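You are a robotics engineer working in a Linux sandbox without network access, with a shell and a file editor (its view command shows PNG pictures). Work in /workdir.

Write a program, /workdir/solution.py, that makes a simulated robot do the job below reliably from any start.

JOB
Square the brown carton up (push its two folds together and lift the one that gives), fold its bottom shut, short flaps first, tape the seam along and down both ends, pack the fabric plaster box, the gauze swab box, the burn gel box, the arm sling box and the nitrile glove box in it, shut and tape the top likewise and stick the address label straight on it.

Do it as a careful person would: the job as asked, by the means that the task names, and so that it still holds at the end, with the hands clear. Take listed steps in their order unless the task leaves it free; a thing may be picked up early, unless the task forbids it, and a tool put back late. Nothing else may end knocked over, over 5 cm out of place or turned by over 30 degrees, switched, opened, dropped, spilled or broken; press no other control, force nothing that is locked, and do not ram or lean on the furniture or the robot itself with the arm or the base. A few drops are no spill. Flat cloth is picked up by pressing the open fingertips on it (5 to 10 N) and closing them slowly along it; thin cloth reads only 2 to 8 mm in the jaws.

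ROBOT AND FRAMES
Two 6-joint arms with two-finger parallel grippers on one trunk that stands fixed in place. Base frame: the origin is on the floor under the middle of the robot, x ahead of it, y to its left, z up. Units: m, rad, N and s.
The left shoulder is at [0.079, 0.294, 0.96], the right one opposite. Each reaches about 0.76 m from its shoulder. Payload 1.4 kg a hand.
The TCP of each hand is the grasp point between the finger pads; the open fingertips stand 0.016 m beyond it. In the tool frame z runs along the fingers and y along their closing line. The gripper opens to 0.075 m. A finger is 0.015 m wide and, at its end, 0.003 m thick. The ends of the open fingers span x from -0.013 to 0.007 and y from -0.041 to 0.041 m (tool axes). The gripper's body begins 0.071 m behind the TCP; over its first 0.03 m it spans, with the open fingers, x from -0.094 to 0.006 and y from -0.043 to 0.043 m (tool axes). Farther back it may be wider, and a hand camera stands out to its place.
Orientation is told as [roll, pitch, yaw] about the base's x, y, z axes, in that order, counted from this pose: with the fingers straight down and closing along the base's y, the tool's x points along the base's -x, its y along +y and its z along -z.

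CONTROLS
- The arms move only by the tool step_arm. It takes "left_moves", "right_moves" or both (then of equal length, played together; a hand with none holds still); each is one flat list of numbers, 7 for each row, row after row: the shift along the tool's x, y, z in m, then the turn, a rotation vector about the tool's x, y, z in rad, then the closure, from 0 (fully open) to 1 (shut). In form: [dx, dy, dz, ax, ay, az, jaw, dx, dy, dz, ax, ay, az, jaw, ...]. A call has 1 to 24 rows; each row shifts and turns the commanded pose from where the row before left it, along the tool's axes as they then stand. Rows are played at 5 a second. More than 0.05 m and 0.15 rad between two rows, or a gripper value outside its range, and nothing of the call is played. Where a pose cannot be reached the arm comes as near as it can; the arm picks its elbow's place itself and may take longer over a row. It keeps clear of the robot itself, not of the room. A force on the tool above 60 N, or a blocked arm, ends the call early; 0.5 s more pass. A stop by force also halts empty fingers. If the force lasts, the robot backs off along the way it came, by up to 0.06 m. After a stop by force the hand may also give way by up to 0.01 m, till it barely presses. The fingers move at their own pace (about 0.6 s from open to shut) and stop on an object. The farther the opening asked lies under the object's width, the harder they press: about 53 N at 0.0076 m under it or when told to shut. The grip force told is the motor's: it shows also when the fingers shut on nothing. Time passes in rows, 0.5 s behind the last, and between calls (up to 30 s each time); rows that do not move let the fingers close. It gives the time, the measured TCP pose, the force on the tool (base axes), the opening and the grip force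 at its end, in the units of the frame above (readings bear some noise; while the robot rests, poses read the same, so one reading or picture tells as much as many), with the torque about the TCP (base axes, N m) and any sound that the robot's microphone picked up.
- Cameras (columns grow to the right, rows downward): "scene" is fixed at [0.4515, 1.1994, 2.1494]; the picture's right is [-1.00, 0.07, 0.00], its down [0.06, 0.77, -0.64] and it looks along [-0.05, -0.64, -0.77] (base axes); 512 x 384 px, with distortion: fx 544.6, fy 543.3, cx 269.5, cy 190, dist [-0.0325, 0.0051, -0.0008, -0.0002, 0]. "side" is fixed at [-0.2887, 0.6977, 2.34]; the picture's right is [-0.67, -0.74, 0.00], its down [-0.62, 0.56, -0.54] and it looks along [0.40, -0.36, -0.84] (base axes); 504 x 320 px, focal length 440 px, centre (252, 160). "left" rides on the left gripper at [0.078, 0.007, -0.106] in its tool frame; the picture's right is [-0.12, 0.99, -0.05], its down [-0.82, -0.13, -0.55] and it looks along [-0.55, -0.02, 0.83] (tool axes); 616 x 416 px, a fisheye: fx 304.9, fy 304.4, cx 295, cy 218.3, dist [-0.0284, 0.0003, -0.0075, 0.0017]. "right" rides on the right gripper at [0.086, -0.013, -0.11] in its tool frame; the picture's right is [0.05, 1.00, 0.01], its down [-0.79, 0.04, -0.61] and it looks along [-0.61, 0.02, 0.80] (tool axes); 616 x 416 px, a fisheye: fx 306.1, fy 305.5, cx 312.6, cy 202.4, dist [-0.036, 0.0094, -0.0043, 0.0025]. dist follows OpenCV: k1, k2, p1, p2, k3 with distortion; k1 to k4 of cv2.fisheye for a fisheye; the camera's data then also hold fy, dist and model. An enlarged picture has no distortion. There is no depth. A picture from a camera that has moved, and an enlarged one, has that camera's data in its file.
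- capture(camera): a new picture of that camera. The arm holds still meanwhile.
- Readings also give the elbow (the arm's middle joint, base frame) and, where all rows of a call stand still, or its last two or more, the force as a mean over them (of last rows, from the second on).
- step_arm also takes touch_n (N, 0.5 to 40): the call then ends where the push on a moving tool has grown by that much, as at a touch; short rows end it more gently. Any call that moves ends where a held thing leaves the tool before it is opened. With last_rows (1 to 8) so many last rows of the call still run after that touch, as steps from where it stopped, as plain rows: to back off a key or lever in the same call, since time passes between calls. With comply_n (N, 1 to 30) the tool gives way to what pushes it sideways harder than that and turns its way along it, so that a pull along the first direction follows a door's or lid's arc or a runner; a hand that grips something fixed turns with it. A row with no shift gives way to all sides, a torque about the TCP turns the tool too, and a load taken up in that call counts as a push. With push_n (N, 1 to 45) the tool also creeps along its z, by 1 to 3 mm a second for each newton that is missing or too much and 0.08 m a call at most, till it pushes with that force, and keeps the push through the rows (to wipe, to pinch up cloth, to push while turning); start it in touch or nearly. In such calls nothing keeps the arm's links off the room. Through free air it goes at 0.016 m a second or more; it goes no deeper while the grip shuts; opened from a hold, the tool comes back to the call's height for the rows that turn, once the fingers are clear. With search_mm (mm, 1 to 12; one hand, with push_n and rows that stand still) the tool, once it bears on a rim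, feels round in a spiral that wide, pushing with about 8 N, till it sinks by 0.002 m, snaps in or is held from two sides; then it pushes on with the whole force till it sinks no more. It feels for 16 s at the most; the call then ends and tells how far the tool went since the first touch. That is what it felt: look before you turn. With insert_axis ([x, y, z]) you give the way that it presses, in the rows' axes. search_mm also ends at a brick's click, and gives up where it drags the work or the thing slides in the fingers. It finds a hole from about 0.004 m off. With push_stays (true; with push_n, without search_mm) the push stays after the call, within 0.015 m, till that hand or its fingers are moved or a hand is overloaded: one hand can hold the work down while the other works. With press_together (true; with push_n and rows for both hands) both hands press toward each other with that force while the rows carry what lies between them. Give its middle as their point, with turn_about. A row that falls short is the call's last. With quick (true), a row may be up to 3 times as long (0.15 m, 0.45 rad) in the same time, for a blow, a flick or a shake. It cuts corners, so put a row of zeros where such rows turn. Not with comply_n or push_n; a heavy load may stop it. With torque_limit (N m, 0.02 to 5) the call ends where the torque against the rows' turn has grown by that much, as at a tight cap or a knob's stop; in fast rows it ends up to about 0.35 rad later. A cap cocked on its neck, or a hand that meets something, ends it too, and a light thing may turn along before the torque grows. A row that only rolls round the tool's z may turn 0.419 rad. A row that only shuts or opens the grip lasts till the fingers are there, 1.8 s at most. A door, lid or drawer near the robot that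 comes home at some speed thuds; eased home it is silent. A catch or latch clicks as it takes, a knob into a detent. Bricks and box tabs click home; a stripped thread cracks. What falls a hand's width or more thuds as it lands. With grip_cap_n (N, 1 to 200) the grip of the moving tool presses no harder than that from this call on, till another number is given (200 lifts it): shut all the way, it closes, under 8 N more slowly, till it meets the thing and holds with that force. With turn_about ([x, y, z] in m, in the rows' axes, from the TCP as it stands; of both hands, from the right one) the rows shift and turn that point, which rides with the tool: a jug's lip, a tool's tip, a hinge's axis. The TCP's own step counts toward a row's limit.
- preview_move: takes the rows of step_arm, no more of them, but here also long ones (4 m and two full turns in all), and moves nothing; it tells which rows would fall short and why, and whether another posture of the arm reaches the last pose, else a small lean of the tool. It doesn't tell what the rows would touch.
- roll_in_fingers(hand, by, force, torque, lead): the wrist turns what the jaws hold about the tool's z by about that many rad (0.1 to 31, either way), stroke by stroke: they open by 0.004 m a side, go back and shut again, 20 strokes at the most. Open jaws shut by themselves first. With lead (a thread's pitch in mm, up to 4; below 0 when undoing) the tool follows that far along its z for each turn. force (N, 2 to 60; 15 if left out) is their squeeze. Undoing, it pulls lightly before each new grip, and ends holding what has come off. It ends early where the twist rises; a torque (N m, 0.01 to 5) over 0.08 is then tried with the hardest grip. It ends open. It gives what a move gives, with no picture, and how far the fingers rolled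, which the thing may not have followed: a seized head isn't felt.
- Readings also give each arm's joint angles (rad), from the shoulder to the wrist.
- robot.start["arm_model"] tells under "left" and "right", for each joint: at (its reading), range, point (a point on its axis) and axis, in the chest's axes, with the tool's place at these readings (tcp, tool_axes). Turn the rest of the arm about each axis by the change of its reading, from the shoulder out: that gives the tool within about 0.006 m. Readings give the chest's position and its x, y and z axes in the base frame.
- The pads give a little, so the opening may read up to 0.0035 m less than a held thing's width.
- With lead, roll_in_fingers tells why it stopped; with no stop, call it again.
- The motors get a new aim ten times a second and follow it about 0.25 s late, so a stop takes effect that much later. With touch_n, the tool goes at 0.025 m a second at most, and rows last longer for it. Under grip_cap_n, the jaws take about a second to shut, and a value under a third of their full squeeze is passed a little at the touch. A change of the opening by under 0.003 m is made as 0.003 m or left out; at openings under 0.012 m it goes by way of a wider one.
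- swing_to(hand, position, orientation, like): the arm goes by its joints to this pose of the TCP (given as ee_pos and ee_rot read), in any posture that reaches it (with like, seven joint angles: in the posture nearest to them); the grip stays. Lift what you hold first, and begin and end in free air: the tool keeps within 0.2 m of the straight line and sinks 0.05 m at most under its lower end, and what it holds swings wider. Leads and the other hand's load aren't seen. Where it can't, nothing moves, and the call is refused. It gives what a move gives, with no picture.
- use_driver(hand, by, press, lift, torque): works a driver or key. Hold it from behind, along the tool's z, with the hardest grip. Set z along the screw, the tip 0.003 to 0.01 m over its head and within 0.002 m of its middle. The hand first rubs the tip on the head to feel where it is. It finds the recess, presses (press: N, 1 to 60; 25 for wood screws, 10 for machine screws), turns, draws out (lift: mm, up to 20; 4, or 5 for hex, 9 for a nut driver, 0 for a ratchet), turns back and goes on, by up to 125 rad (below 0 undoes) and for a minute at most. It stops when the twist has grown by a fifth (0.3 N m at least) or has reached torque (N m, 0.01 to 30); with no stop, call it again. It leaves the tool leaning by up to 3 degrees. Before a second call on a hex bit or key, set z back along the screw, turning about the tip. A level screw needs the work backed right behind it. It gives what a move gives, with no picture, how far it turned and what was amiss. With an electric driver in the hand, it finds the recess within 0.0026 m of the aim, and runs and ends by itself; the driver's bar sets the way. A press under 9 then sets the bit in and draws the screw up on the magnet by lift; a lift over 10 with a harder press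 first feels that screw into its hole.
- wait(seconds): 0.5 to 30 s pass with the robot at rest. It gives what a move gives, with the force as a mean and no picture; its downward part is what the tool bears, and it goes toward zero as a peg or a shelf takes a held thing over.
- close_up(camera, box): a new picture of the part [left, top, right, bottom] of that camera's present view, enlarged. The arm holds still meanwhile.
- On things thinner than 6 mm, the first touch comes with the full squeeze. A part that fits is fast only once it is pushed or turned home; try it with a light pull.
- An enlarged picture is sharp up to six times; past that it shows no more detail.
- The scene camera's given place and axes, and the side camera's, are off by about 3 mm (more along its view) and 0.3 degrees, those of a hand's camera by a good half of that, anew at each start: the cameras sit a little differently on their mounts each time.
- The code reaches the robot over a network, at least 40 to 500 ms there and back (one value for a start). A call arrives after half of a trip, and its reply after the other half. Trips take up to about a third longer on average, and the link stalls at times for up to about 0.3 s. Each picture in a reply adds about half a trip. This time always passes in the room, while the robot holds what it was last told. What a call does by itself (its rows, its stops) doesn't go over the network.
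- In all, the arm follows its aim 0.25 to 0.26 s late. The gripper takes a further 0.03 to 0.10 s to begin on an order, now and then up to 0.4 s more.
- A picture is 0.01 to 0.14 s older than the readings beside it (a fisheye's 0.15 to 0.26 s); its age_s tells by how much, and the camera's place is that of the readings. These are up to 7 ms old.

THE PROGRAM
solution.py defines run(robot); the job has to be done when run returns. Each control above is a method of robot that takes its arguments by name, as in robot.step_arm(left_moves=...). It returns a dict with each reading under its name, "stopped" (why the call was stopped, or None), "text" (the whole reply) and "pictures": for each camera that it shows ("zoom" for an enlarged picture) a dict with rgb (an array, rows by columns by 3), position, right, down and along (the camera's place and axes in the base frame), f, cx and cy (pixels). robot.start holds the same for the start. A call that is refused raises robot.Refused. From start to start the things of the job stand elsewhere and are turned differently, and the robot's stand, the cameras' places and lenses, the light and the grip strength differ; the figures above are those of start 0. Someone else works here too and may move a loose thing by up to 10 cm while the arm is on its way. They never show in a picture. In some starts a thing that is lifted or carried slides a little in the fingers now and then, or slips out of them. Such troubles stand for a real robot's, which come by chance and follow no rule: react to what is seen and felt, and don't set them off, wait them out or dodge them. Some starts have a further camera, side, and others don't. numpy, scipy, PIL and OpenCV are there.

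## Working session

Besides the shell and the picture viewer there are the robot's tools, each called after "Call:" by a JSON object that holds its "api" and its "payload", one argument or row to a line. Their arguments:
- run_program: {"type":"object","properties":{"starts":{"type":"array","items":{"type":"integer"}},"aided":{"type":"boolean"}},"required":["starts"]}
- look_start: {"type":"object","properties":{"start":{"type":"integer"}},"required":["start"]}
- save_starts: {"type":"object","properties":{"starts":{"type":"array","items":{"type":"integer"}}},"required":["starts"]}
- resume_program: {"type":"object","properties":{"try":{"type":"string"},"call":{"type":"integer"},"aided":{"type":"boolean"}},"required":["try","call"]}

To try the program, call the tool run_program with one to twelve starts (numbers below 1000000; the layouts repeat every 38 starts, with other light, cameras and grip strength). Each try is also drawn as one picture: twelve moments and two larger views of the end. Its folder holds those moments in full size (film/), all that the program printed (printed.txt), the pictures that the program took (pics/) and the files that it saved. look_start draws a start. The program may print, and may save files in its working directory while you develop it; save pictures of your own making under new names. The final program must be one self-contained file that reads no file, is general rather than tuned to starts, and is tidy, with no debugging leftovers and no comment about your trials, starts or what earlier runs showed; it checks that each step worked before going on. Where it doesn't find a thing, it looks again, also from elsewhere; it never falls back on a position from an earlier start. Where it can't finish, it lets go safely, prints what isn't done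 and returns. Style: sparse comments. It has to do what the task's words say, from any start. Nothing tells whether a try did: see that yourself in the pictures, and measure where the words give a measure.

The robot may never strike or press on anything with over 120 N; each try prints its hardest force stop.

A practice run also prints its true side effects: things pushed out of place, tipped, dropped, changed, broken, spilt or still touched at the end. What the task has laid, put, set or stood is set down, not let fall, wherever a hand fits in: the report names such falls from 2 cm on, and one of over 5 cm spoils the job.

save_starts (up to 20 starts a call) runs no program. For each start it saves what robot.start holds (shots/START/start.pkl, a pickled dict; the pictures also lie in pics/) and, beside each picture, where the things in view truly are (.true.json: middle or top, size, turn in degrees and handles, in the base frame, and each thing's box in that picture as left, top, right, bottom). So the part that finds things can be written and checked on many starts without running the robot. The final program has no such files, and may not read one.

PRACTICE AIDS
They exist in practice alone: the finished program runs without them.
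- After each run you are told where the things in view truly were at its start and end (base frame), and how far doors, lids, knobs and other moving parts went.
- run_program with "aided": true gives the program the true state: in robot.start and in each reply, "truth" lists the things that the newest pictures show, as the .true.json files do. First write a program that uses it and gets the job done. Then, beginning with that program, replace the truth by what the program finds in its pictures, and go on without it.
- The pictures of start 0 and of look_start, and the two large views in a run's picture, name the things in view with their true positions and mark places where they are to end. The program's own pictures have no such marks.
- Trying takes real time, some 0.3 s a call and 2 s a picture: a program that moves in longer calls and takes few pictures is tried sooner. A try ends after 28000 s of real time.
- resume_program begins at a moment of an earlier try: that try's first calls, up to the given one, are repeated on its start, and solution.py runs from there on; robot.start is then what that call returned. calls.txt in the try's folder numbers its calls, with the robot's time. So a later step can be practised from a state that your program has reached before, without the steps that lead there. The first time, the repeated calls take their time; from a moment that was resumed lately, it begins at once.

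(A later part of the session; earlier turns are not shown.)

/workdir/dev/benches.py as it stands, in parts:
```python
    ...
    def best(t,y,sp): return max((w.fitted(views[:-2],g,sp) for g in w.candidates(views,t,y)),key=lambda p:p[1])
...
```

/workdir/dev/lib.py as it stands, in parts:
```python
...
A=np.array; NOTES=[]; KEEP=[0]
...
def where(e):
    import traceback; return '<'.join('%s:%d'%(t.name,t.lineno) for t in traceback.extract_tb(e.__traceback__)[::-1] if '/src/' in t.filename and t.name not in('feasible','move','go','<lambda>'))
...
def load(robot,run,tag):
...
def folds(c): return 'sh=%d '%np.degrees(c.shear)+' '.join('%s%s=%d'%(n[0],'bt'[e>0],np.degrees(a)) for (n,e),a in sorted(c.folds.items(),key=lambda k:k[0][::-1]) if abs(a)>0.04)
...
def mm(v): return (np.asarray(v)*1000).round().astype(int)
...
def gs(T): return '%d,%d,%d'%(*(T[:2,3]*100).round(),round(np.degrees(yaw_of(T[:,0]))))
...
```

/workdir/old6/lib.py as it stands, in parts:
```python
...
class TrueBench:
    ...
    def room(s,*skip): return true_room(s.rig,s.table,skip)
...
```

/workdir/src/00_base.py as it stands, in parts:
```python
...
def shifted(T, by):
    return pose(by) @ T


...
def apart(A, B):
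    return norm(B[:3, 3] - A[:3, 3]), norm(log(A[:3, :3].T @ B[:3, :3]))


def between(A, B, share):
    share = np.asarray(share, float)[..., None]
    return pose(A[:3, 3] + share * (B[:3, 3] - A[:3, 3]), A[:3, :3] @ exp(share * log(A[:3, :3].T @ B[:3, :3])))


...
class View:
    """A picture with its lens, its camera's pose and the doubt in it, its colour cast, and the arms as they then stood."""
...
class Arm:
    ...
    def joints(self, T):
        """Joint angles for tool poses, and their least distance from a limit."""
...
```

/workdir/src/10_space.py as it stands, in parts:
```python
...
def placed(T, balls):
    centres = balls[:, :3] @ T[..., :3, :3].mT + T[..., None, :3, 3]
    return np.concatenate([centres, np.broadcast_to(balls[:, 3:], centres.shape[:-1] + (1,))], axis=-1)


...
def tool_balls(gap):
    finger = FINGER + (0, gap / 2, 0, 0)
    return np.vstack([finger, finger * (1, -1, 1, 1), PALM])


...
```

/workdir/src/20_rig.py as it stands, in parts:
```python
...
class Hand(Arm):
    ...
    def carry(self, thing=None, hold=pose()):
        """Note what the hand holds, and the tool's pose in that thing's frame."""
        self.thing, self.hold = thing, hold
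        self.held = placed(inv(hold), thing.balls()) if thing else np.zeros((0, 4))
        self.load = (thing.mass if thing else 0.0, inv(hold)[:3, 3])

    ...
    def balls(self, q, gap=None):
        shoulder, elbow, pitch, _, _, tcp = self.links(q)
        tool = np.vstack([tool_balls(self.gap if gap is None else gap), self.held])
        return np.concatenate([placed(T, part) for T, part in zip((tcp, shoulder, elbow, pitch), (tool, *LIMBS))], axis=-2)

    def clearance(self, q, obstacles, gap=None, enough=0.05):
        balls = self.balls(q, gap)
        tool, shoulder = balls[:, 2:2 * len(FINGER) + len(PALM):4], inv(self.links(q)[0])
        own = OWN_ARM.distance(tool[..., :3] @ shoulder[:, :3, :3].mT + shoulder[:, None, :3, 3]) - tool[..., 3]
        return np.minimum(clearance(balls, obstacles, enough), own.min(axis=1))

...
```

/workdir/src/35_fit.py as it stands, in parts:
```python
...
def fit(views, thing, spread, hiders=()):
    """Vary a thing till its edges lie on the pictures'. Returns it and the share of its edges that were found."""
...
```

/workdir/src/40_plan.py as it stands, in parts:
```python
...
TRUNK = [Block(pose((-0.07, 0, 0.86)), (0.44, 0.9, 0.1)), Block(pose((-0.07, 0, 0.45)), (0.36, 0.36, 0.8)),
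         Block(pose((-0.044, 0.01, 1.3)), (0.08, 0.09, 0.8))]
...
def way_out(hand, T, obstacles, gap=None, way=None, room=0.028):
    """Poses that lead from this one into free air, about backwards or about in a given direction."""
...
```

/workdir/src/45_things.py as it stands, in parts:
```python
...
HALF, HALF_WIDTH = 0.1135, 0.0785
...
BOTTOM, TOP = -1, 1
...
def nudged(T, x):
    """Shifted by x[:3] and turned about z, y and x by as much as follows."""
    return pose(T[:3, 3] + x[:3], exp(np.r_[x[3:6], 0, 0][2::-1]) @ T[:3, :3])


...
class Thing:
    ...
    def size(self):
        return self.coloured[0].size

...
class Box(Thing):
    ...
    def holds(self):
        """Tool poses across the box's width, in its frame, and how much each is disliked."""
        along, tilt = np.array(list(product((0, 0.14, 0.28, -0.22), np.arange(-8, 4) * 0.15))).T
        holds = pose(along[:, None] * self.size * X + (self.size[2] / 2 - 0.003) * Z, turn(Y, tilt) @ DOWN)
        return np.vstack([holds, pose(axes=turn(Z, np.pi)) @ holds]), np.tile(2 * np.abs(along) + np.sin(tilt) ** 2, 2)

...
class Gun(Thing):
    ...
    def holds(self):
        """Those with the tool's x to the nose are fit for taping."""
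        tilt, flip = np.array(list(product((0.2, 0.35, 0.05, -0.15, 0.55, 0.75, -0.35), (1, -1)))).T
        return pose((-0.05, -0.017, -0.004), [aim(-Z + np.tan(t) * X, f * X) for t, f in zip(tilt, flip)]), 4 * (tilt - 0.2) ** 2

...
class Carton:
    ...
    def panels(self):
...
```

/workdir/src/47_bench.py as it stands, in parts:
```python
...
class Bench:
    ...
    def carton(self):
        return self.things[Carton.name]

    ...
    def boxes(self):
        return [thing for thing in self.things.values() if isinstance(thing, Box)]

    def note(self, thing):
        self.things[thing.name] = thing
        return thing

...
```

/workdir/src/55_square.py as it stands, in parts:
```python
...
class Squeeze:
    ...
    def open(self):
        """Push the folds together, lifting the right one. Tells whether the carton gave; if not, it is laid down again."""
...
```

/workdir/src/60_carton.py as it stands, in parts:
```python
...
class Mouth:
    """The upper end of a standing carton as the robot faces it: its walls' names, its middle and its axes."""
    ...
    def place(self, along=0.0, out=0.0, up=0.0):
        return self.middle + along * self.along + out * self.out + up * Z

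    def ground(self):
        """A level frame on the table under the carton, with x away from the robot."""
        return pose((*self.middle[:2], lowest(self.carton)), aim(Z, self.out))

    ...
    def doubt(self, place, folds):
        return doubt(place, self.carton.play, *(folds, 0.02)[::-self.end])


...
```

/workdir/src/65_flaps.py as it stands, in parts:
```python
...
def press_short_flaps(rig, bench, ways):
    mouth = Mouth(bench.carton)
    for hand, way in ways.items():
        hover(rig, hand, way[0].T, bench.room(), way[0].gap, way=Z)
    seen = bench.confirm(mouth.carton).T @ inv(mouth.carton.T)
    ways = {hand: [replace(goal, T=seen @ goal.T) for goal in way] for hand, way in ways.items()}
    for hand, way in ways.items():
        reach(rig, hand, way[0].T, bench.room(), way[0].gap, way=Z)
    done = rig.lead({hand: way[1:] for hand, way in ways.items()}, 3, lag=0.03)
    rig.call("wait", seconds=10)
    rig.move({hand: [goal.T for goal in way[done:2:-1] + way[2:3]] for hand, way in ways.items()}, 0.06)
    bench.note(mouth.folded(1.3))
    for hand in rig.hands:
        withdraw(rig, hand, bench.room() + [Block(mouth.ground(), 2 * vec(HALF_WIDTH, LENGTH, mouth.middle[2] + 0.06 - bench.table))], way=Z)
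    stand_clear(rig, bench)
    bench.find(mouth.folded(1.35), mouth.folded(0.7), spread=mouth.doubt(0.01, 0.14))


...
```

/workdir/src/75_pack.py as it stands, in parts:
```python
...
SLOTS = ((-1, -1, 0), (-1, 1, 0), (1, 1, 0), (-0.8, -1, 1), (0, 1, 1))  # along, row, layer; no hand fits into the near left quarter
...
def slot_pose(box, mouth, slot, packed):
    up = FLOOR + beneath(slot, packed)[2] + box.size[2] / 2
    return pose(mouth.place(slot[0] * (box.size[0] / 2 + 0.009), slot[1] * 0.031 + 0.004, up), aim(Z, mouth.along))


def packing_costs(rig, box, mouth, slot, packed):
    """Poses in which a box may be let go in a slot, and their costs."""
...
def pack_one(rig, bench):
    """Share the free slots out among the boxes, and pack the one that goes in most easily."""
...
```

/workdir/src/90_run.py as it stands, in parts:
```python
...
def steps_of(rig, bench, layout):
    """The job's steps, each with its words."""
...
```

View /workdir/view/s2.png

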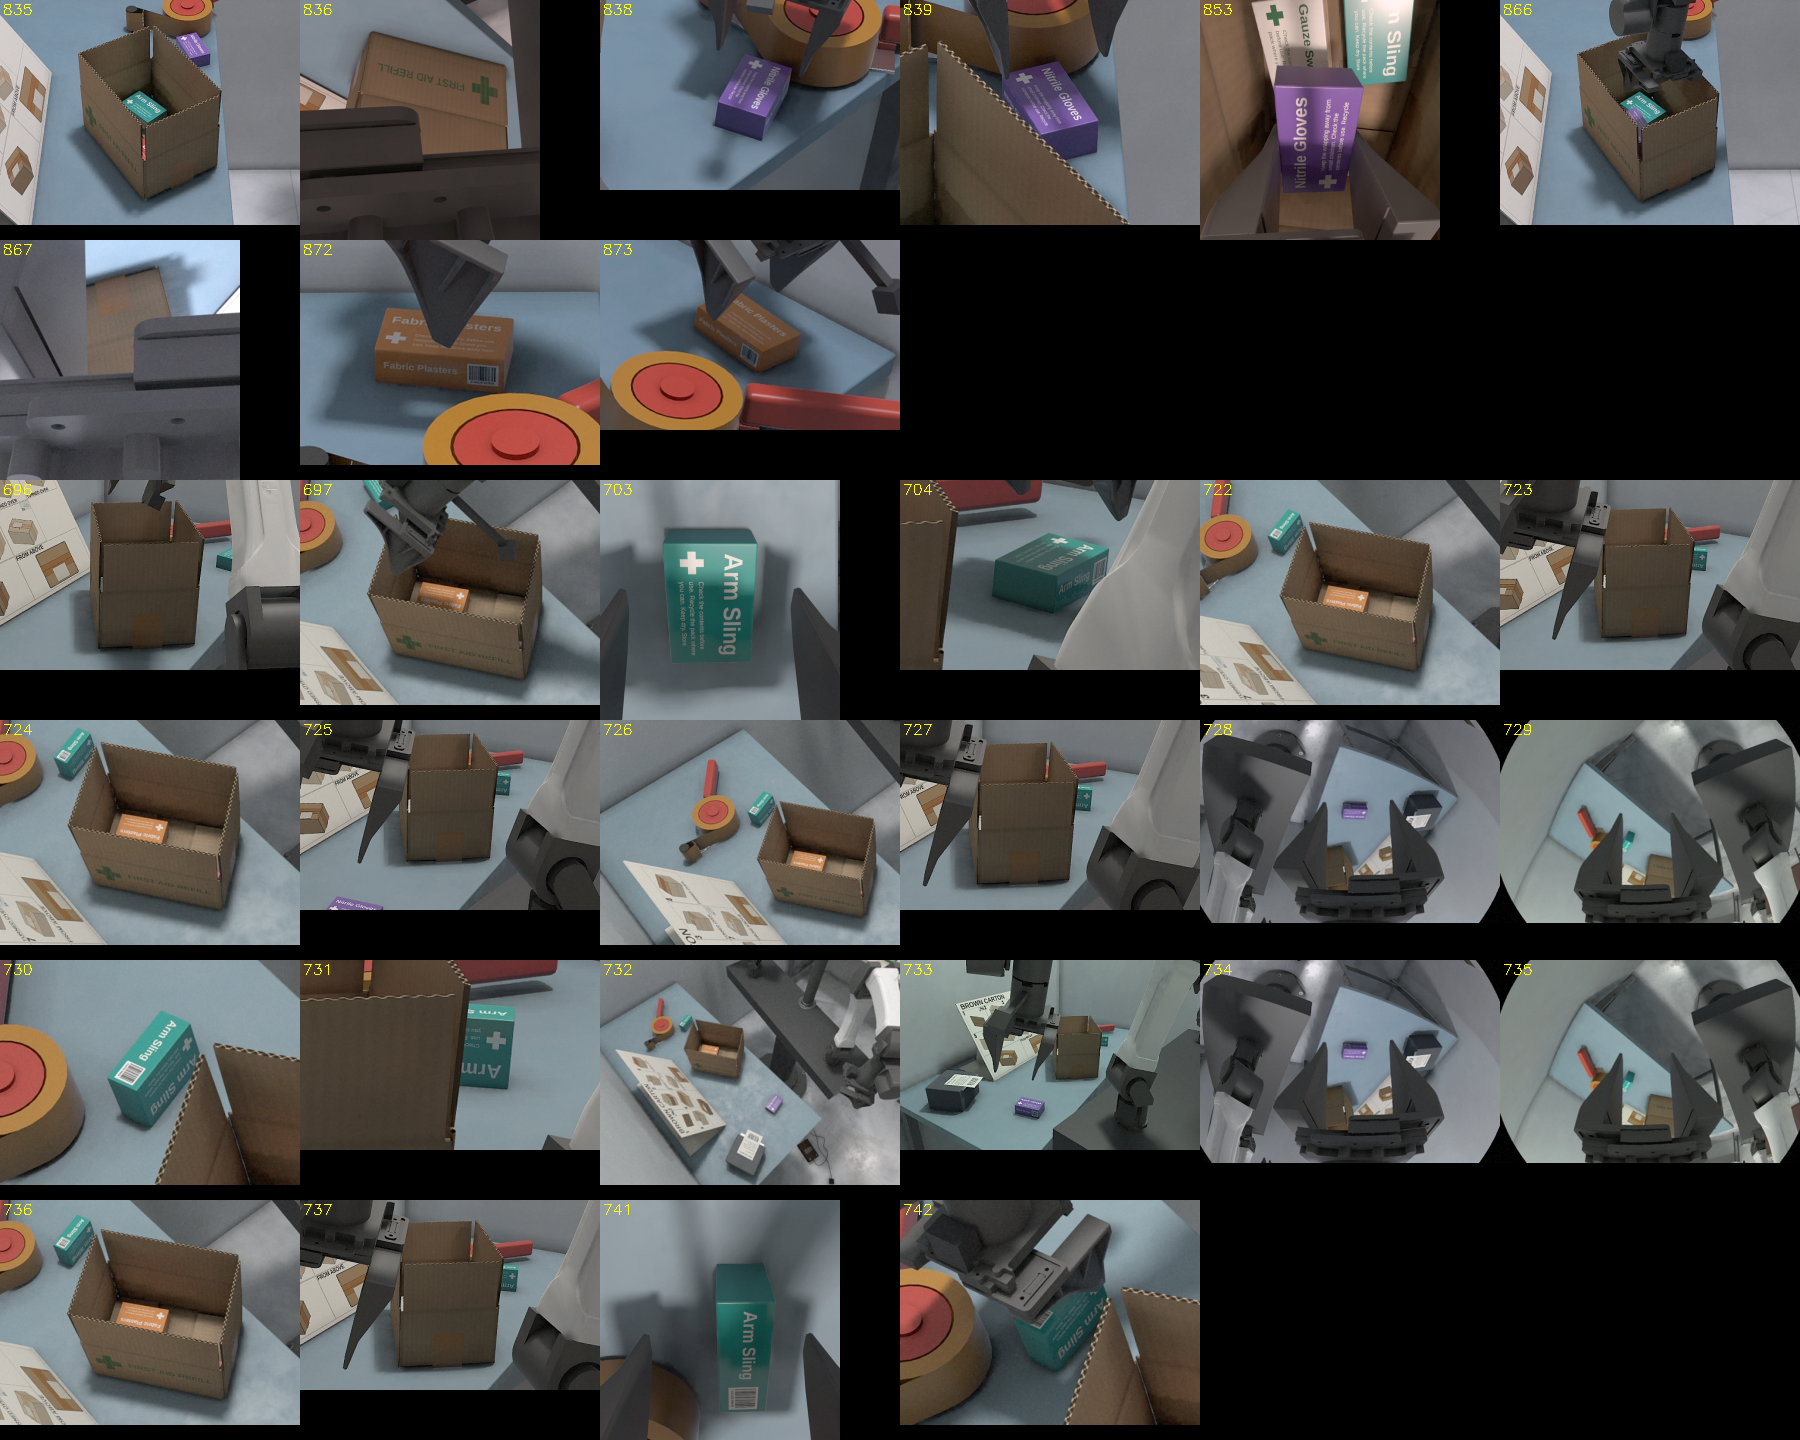

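```bash
cd /workdir; cat dev/t_dry.py; sed -n 135,228p src/45_things.py; (timeout 100 dev/py t_dry.py '[8]' 10 > /tmp/d1.txt 2>&1 &) ; timeout 100 dev/py t_dry.py '[33]' 10 2>&1 | tail -2 | cut -c1-300; cat /tmp/d1.txt | tail -2
```

```text
from lib import *
def g(T): return '%d,%d,%d'%(*(T[:2,3]*100).round(),round(np.degrees(yaw_of(T[:,0]))))
def dry(st,upto=99,J=None):
    w=IdealBench(st,J); b=w.rig; t0=time.time(); NOTES.clear(); out=''; words='layout'; lay_=None
    try:
        bring_within_reach(b,w); lay_=Layout(b,w); out=' '.join(g(T) for T in (lay_.folding[-1],lay_.taping[-1],lay_.folding[1],lay_.taping[1],lay_.rest))
        for k,(words,step) in enumerate(steps_of(b,w,lay_)[:upto]):
            pickle.dump((b,w,lay_,k),open(f'/tmp/dry_{st}.pkl','wb')); step()
        res='OK'; out=''
    except Failed as e: res='FAIL %s: %s @%s'%(words,str(e).replace('there is no room to ','NR '),where(e))+(' '+tried())*('choose_ground' in where(e))
    print(st,out,res,b.n,'%ds'%(time.time()-t0),*sorted(set(n.split('<')[0]+n[-9:] for n in NOTES))[:3],flush=True)
if __name__=='__main__':
    from multiprocessing import Pool
    with Pool(int(os.environ.get("P",2)),maxtasksperchild=1) as p: p.starmap(dry,[(st,int(sys.argv[2]) if len(sys.argv)>2 else 99) for st in eval(sys.argv[1])],1)
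@dataclass
class Carton:
    """x runs from the left wall to the right one, y to the front wall, z to the top; shear is 90 degrees when square."""
    T: np.ndarray
    shear: float = np.pi / 2
    folds: dict = field(default_factory=dict)
    colour: Colour = BROWN
    taped: frozenset = frozenset()
    name, half_turn, enough, needed, ample, wariness = "carton", np.pi / 2, 0.33, 0.33, 0.39, 0.15

    @property
    def play(self):
        """How far it may shear by itself: a tube with no flap folded creeps."""
        return 0.07 if self.shear > 0.5 and max(self.folds.values(), default=0) < 0.9 else 0.02

    @property
    def spread(self):
        return doubt(0.006, self.play)

    def wall(self, name):
        """A frame in the wall's middle with y outward and z to the top, and the wall's length."""
        slant = WIDTH * vec(np.cos(self.shear), -np.sin(self.shear), 0)
        corners = vec(-LENGTH / 2, WIDTH / 2, 0) + np.array([0 * X, LENGTH * X, LENGTH * X + slant, slant, 0 * X])
        a, b = corners[WALLS.index(name):][:2]
        return self.T @ pose((a + b) / 2, aim(Z, b - a)) @ pose((0, 0.002, 0)), norm(b - a)

    def flap(self, name, end, fold=None):
        """A frame in the middle of the flap's crease with y out of its outer face and z to its free edge."""
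        T, length = self.wall(name)
        fold = self.folds.get((name, end), 0) if fold is None else fold
        pivot = LONG_PIVOT if length > 0.2 else SHORT_PIVOT
        return T @ pose((0, 0, end * pivot), np.diag([end, 1, end]) @ turn(X, fold)), length - 0.006

    def folds_at(self):
        """The middles of the two edges along which the carton was laid flat."""
        return at(self.T, [(-LENGTH / 2, WIDTH / 2, 0),
                           (LENGTH / 2 + WIDTH * np.cos(self.shear), WIDTH * (0.5 - np.sin(self.shear)), 0)])

    def folded(self, end, **folds):
        return replace(self, folds={**self.folds, **{(name, end): fold for name, fold in folds.items()}})

    def squared(self, within):
        """Forced square within an angle, about its middle."""
        other = replace(self, shear=np.clip(self.shear, FLAT - within, FLAT + within))
        return replace(other, T=shifted(self.T, np.mean(self.folds_at() - other.folds_at(), axis=0)))

    def sealed(self, end):
        return replace(self.folded(end, **dict.fromkeys(WALLS, FLAT)), taped=self.taped | {end})

    def panels(self):
        out = {}
        for name in WALLS:
            T, length = self.wall(name)
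            out[name] = Block(T, vec(length, CARD, 2 * (LONG_PIVOT if length > 0.2 else SHORT_PIVOT)))
            for end in (BOTTOM, TOP):
                T, length = self.flap(name, end)
                out[name, end] = Block(T @ pose((0, 0, FLAP / 2)), vec(length, CARD, FLAP))
        return out

    def blocks(self, *touched, slack=0.012):
        return [replace(block, slack=slack * (key in touched)) for key, block in self.panels().items()]

    shape = painted = blocks

    def varied(self, x):
        folds = {flap: self.folds.get(flap, 0) + change for flap, change in zip(FLAPS, x[5:]) if flap[1] not in self.taped}
        return replace(self, T=nudged(self.T, x[:4]), shear=self.shear + np.sum(x[4:5]), folds={**self.folds, **folds})

    def postures(self):
        if self.shear < rad(80) and abs(self.T[2, 2]) < 0.7:
            return [replace(self, shear=shear) for shear in rad([2, 15, 35, 60, 85])]
        return [replace(self, T=self.T @ pose(axes=turn(X, angle))) for angle in (FLAT, -FLAT)]

    def gauged(self, flap, views, hiders):
        """With a flap at the angle where the pictures show its outline best, however far that is from where it should be."""
        folds, expected = rad(np.arange(-45, 106, 2)), self.folds.get(flap, 0)
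        frames, length = self.flap(*flap, folds)
        outline = np.vstack([string((-0.44, 0, 1), (0.44, 0, 1), 0, 7), *(string((x, 0, 0.3), (x, 0, 0.9), 0, 7) for x in (-0.5, 0.5))])
        face = np.array(list(product(np.linspace(-0.42, 0.42, 5), [0], (0.3, 0.6, 0.88), [0])))
        outline, face = (placed(frames, part * (length, 0, FLAP, 0))[..., :3] for part in (outline, face))
        outline = np.dstack([outline, frames[:, :3, np.repeat((0, 2, 2), 7)].mT])
        rest = [panel for key, panel in self.panels().items() if key != flap]
        panels = [Block(T @ pose(FLAP / 2 * Z), vec(length, CARD, FLAP)) for T in frames]
        score = -3 * np.minimum(np.abs(folds - expected) / 0.3, 1)
        for view in views:
            eye, others = view.T[:3, 3], edges_of(rest)
            others = others[view.sees(others[:, :3], rest + hiders)]
            alone = view.sees(face, hiders) & ~np.any([panel.hides(eye, 2 * face - eye) for panel in rest], axis=0)
            score += ((self.colour.likeness(view.tones_at(view.pixels(face))) ** 0.5 - 0.45) * alone).sum(axis=1)
            score += ((shown(view, outline) - 0.6) * view.sees(outline[..., :3], rest + hiders)).sum(axis=1)
            if len(others):
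                score -= np.array([panel.hides(eye, others[:, :3]) for panel in panels]) @ (shown(view, others) - 0.6) / 2
        best = folds[score.argmax()]
        return self if abs(best - expected) < 0.1 else replace(self, folds={**self.folds, flap: best})
33  OK 295 46s
8  OK 342 45s
```

```bash
cd /workdir; cp /tmp/dry_8.pkl /tmp/p8.pkl; cp /tmp/dry_33.pkl /tmp/p33.pkl; cat > dev/t_pack.py <<'E'
from lib import *
import lib
OUT=[]
_lay=lib.lay
def lay(rig,w,h,place,*a):
    m=Mouth(w.carton); R=np.c_[m.along,m.out,Z]; p=(place[:3,3]-m.middle)@R
    if abs(p[0])<HALF and abs(p[1])<HALF_WIDTH:
        go=rig.go; seen=[]
        def spy(hand,*aims,**k):
            if sys._getframe(1).f_code.co_name in('reach','lay','withdraw'): seen.append([x.T if isinstance(x,Aim) else x for x in (hand.goal,*aims)])
            go(hand,*aims,**k)
        held=h.held; gap=h.gap; name=h.thing.name; rig.go=spy; _lay(rig,w,h,place,*a); del rig.go
        way=A(seen[0]); h.held,keep=held,h.held
        fine=np.vstack([between(x,y,A([0,.33,.66,1])) for x,y in zip(way,way[1:])]) if len(way)>1 else way
        c=clearance(h.balls(h.joints(fine)[0],gap),[b for k,b in m.carton.panels().items() if k[1]!=BOTTOM],.05); h.held=keep
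        OUT.append('%s %s%s cl%d/%d hov%s rot%.2f'%(name[0],h.name[0],mm(p),c[-1]*1e3,c.min()*1e3,mm((way[0]-way[-1])[:3,3]@R),apart(way[0],way[-1])[1]))
    else: _lay(rig,w,h,place,*a); OUT.append('.')
lib.lay=lay
def one(f,j):
    o=pickle.load(open(f,'rb')); OUT.clear(); NOTES.clear(); t=time.time()
    if len(o)==4: rig,w,lay_,k=o; steps_of(rig,w,lay_)[9][1]()
    else: rig,w,lay_=o; w.__class__=IdealBench
    w.note(replace(w.carton,T=nudged(w.carton.T,j)))
    try:
        for k in range(5): pack_one(rig,w)
    except Failed as e: OUT.append('FAIL %s %s'%(e,where(e)))
    print(f[-22:],gs(Mouth(w.carton).ground()),re.sub(r'\[ ','[',re.sub(' +',' ',' | '.join(OUT))).replace('. | ','.'),'%ds'%(time.time()-t),*NOTES[:2],flush=True)
if __name__=='__main__':
    from multiprocessing import Pool
    with Pool(2) as p: p.starmap(one,eval(sys.argv[1]),1)
E
timeout 150 dev/py t_pack.py '[(f"/tmp/p{k}.pkl",j) for k in (8,33) for j in ((0,0,0,0),(.01,.015,0,-.08),(-.012,0,0,.08))]'
```

```text
/tmp/p8.pkl 50,-2,30 g r[43 35 -71] cl2/2 hov[3 -16 156] rot0.00 | n l[-47 -27 -80] cl2/2 hov[11 13 144] rot0.00 | f r[-50 35 -70] cl2/2 hov[6 -7 168] rot0.00 | .b l[-44 -27 -47] cl8/8 hov[-2 10 144] rot0.00 | .a r[0 35 -39] cl4/4 hov[-5 -19 96] rot0.00 39s
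/tmp/p8.pkl 49,-3,35 g r[43 35 -71] cl2/2 hov[3 -15 156] rot0.00 | n l[-47 -27 -80] cl2/2 hov[8 11 144] rot0.00 | f r[-50 35 -70] cl2/2 hov[6 -7 168] rot0.00 | .b l[-44 -27 -47] cl8/8 hov[-4 -6 144] rot0.00 | .a r[0 35 -39] cl4/4 hov[-8 -19 96] rot0.00 40s
/tmp/p33.pkl 43,-11,25 f r[49 35 -77] cl2/2 hov[-3 -7 180] rot0.00 | n r[-47 35 -74] cl2/2 hov[10 -13 156] rot0.00 | .a l[-47 -27 -78] cl6/6 hov[6 12 156] rot0.00 | b l[-44 -27 -49] cl8/8 hov[-2 3 144] rot0.00 | g r[0 35 -41] cl4/4 hov[0 -19 96] rot0.00 30s
/tmp/p8.pkl 48,-3,40 n l[-47 35 -77] cl-4/-4 hov[10 -17 156] rot0.00 | g r[42 35 -71] cl2/2 hov[6 -17 168] rot0.00 | .a l[-47 -27 -78] cl0/0 hov[2 6 168] rot0.00 | f r[-40 -27 -51] cl2/2 hov[-26 -35 168] rot0.00 | .b r[0 35 -39] cl13/13 hov[-11 -11 120] rot0.00 35s
/tmp/p33.pkl 44,-10,20 b l[-54 35 -78] cl6/6 hov[19 -2 168] rot0.00 | f r[50 35 -77] cl2/2 hov[-5 -8 168] rot0.00 | .a l[-47 -27 -78] cl6/6 hov[3 7 168] rot0.00 | g r[0 35 -42] cl4/4 hov[-10 -19 96] rot0.00 | n r[-38 -27 -44] cl7/7 hov[-1 14 84] rot0.00 28s
/tmp/p33.pkl 42,-11,30 n r[-47 35 -74] cl2/2 hov[7 -15 144] rot0.00 | f r[49 35 -70] cl2/2 hov[-5 -8 168] rot0.00 | .a l[-47 -27 -78] cl6/6 hov[5 7 156] rot0.00 | b l[-44 -27 -49] cl8/8 hov[-3 6 156] rot0.00 | g r[0 35 -41] cl4/4 hov[-2 -19 96] rot0.00 29s
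```

```bash
cd /workdir; cat > dev/t1.py <<'E'
from t_pack import *
def views(run,ns):
    out=[]
    for n in ns:
        p=f'/workdir/runs/{run}/pics/{n}_zoom'; d=json.load(open(p+'.json')); d['rgb']=cv2.imread(p+'.png')[...,::-1]
        v=View('scene',d); v.cast=np.zeros(3); v.arms=[]; out.append(v)
    return out
def case(k,run,ns,order,dz):
    rig,w,lay_,_=pickle.load(open(f'/tmp/p{k}.pkl','rb')); c=lay_.packing.carton
    c=replace(c,T=shifted(c.T,dz*Z))
    for n in ns:
        vs=views(run,n); best=max((fit(vs,replace(c,T=nudged(c.T,(dx,dy,0,0))),doubt(0.014,0.03,0.03,0.05)) for dx,dy in ((0,0),(.025,0),(0,.025),(.025,.025))),key=lambda p:p[1])
        f,s=fit(vs,best[0],doubt(0.006,0.03,0.03,0.05)); print(run,n,round(s,2),folds(f),gs(Mouth(f).ground()),'plan',gs(lay_.folding[1]))
    w.note(replace(f,T=shifted(f.T,-dz*Z))); m=Mouth(w.carton)
    for slot,l in order:
        b=next(b for b in w.boxes if b.name[0]==l); w.packed[slot]=replace(w.things.pop(b.name),T=slot_pose(b,m,slot,w.packed))
    pickle.dump((rig,w,lay_),open(f'/tmp/last{k}.pkl','wb'))
    for j in ((0,0,0,0),(.008,0,0,0),(0,.008,0,0),(-.008,-.008,0,0)): one(f'/tmp/last{k}.pkl',j)
from multiprocessing import Pool
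with Pool(2) as p: p.starmap(case,[(8,'160_start540',[(772,),(835,),(866,)],zip((SLOTS[0],SLOTS[1],SLOTS[2],SLOTS[4]),'agbn'),0),(33,'160_start565',[(742,743)],zip((SLOTS[0],SLOTS[1],SLOTS[2],SLOTS[4]),'fang'),0)])
E
timeout 150 dev/py t1.py
```

```text
160_start565 (742, 743) 0.44 sh=87 bb=90 fb=90 lb=90 rb=90 bt=2 42,-6,34 plan 43,-11,25
/tmp/last33.pkl 42,-6,34 b l[-44 -27 -53] cl8/8 hov[-2 -2 156] rot0.00 1s
160_start540 (772,) 0.47 sh=90 bb=90 fb=90 lb=90 rb=90 50,-6,40 plan 49,-3,35
160_start540 (835,) 0.53 sh=90 bb=90 fb=90 lb=90 rb=90 50,-5,40 plan 49,-3,35
160_start540 (866,) 0.46 sh=90 bb=90 fb=90 lb=90 rb=90 50,-5,39 plan 49,-3,35
/tmp/last8.pkl 50,-5,39 f r[-40 -27 -51] cl4/4 hov[-11 -31 168] rot0.01 1s
/tmp/last33.pkl 43,-6,34 b l[-44 -27 -53] cl8/8 hov[-2 -2 156] rot0.00 1s
/tmp/last8.pkl 51,-5,39 f r[-40 -27 -51] cl4/4 hov[-20 -40 168] rot0.00 1s
/tmp/last33.pkl 42,-6,34 b l[-44 -27 -53] cl8/8 hov[-2 -2 156] rot0.00 1s
/tmp/last8.pkl 50,-4,39 f r[-40 -27 -51] cl4/4 hov[-14 -41 168] rot0.00 0s
/tmp/last8.pkl 49,-6,39 f r[-40 -27 -51] cl4/4 hov[-2 -17 156] rot0.00 0s
/tmp/last33.pkl 41,-7,34 b l[-44 -27 -53] cl8/8 hov[-2 -2 156] rot0.00 1s
```

```bash
cd /workdir; cat > dev/t2.py <<'E'
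from lib import *
for k in (33,8):
    rig,w,lay_=pickle.load(open(f'/tmp/last{k}.pkl','rb')); m=Mouth(w.carton); R=np.c_[m.along,m.out,Z]; box=w.boxes[0]
    places,costs=packing_costs(rig,box,m,SLOTS[3],w.packed); best=costs.min(0)
    walls=[b for key,b in m.carton.panels().items() if key[1]!=BOTTOM]
    print(k,box.size,(best<100).sum(1))
    for i in np.argsort(best.ravel())[:14]:
        hi,ho=np.unravel_index(i,best.shape)
        if best[hi,ho]>100: break
        h=rig.hands[hi]; hold=box.holds()[0][ho]; h.carry(box,hold); h.gap=box.size[1]; pl=costs[:,hi,ho].argmin()
        way=A(way_out(h,places[pl]@hold,w.room()+TRUNK,None,Z)); q,mg=h.joints(way)
        cb=clearance(placed(way,h.held),walls,.05); ct=clearance(placed(way,tool_balls(h.gap)),walls,.05)
        print(h.name[0],'flip',ho//48,'al',(0,.14,.28,-.22)[ho%48//12],'tilt %.2f'%((ho%12-8)*.15),'pl',pl,'c%.1f'%best[hi,ho],'hov',mm((way[-1]-way[0])[:3,3]@R),'box',*mm(cb),'| tool',*mm(ct),'| mg %.2f %.2f'%(mg[0],mg.min())); h.carry()
E
dev/py t2.py
```

```text
33 [0.091 0.032 0.029] [ 7 10]
l flip 1 al 0.28 tilt -0.90 pl 10 c2.2 hov [ -2   7 156] box 20 16 16 14 14 14 14 14 13 13 13 18 23 31 | tool 8 12 12 14 14 14 14 14 15 15 16 17 24 33 | mg 1.11 0.68
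l flip 1 al 0.28 tilt -0.75 pl 0 c3.1 hov [  7  13 144] box 20 20 20 18 16 14 14 14 14 18 21 25 29 | tool 5 6 6 10 12 14 14 14 15 16 20 26 37 | mg 0.87 0.51
r flip 0 al 0.28 tilt 0.15 pl 3 c4.2 hov [  9  12 132] box 20 15 15 15 16 20 20 24 28 28 27 29 | tool 6 13 17 17 17 20 22 25 30 36 41 45 | mg 0.60 0.10
l flip 1 al 0.14 tilt -0.60 pl 2 c4.2 hov [ 11  10 120] box 20 20 20 16 14 12 12 12 16 19 29 | tool 2 2 2 5 8 10 11 14 18 24 31 | mg 0.66 0.37
l flip 1 al 0.14 tilt -0.75 pl 1 c4.4 hov [  3  -1 156] box 20 9 9 9 9 9 9 9 9 11 14 19 26 32 | tool -2 5 7 8 9 9 9 9 10 12 16 24 30 37 | mg 0.96 0.53
r flip 1 al 0.14 tilt -0.60 pl 2 c4.4 hov [ 11   2 120] box 20 20 20 16 14 12 12 12 16 19 29 | tool 2 2 2 5 8 10 11 14 18 24 30 | mg 0.67 0.34
l flip 1 al 0.14 tilt -0.90 pl 1 c4.9 hov [ -6   6 168] box 20 9 8 8 8 8 7 7 7 7 7 11 18 25 35 | tool -5 6 7 7 8 8 8 8 8 8 10 11 18 27 38 | mg 1.23 0.73
r flip 1 al 0.28 tilt -0.75 pl 2 c5.0 hov [  6   7 156] box 20 21 19 17 17 14 13 13 15 16 20 24 28 34 | tool 1 6 8 11 11 14 15 15 15 17 21 28 37 45 | mg 0.66 0.26
r flip 0 al 0.14 tilt 0.15 pl 7 c5.5 hov [ 9  7 84] box 20 21 19 19 23 25 28 28 | tool 5 16 21 23 22 24 26 31 | mg 0.53 0.23
l flip 1 al 0.28 tilt -1.05 pl 7 c6.1 hov [ -8   0 156] box 20 16 16 16 16 15 15 15 15 15 16 18 26 36 | tool 9 13 13 13 13 13 13 13 13 14 14 19 24 31 | mg 1.11 0.95
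r flip 0 al 0 tilt 0.15 pl 7 c6.2 hov [12 13 72] box 20 18 19 23 23 27 30 | tool 3 14 19 23 25 28 30 | mg 0.55 0.27
r flip 0 al 0 tilt 0.30 pl 6 c6.2 hov [10 20 72] box 20 15 25 23 23 24 28 | tool 5 15 20 24 24 26 28 | mg 0.60 0.30
r flip 0 al -0.22 tilt 0.30 pl 6 c6.3 hov [  9  22 132] box 20 15 25 26 28 27 27 27 27 27 28 31 | tool 5 15 20 24 26 27 30 34 38 44 44 47 | mg 0.55 0.10
r flip 0 al -0.22 tilt 0.15 pl 7 c6.6 hov [10 15 72] box 20 23 25 25 25 28 28 | tool 7 17 22 22 23 27 30 | mg 0.56 0.28
8 [0.081 0.048 0.025] [3 9]
l flip 1 al 0.28 tilt -0.90 pl 10 c3.4 hov [-10   3 156] box 18 16 14 14 14 14 14 15 15 15 15 17 24 32 | tool 2 12 14 14 14 14 14 14 14 14 15 20 25 33 | mg 0.66 0.20
l flip 1 al 0.28 tilt -0.75 pl 10 c3.6 hov [  3   5 144] box 18 16 16 17 17 17 17 17 17 18 22 27 31 | tool 4 7 8 12 12 14 14 14 15 18 22 27 31 | mg 0.35 0.00
r flip 1 al 0.28 tilt -0.75 pl 11 c4.2 hov [-12 -30 168] box 18 19 20 18 16 16 17 17 17 19 19 17 16 22 33 | tool 5 7 11 12 14 14 14 15 17 20 25 23 21 29 40 | mg 0.41 0.04
l flip 1 al 0.28 tilt -1.05 pl 23 c6.3 hov [-14  19 156] box 18 21 17 15 16 16 16 16 17 17 17 23 28 37 | tool 3 8 10 14 14 14 14 14 14 14 16 20 27 35 | mg 0.95 0.43
r flip 1 al 0.28 tilt -0.90 pl 14 c6.4 hov [ -8   6 144] box 18 15 14 14 14 14 14 15 15 15 16 25 32 | tool 2 10 14 14 14 15 15 15 15 16 20 25 34 | mg 0.52 0.05
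r flip 0 al 0.28 tilt 0.15 pl 4 c6.6 hov [ -8 -66 167] box 18 21 17 17 17 19 16 12 3 -6 -12 -1 10 22 33 | tool 9 14 19 19 20 18 10 9 4 -1 1 14 26 32 41 | mg 0.30 0.04
r flip 0 al 0.14 tilt 0.15 pl 4 c7.5 hov [  3 -62 167] box 18 22 22 22 23 21 20 16 7 -2 -11 -2 11 22 34 | tool 1 11 21 21 21 20 12 11 6 1 -2 11 24 34 42 | mg 0.31 0.04
r flip 0 al -0.22 tilt 0.30 pl 7 c8.8 hov [-15 -51 156] box 18 21 22 21 25 24 22 19 10 7 -1 6 17 30 | tool 4 14 18 21 21 20 13 12 6 7 -1 13 28 40 | mg 0.33 0.04
r flip 1 al 0.28 tilt -1.05 pl 17 c9.1 hov [-17  16 144] box 18 21 17 15 15 16 16 16 17 17 18 23 31 | tool 3 8 12 14 14 14 14 14 14 14 17 24 30 | mg 0.51 0.11
r flip 0 al 0 tilt 0.15 pl 7 c20.2 hov [ 10 -53 155] box 18 28 31 31 31 22 18 9 0 -1 -6 5 17 29 | tool 3 15 20 21 20 12 11 4 0 2 0 14 28 41 | mg 0.31 0.04
r flip 1 al 0.28 tilt -0.60 pl 12 c21.8 hov [-30 -84 168] box 22 24 24 22 18 14 7 2 -2 -12 -5 2 11 24 37 | tool 0 5 5 9 8 4 3 -4 -5 5 10 18 17 26 39 | mg 0.14 0.04
r flip 0 al -0.22 tilt 0.15 pl 15 c22.4 hov [-12 -87 154] box 22 18 15 5 2 -7 -11 -1 -1 -9 -7 6 20 33 | tool 5 6 3 -6 -10 -8 4 17 20 13 5 9 21 34 | mg 0.07 0.04
```

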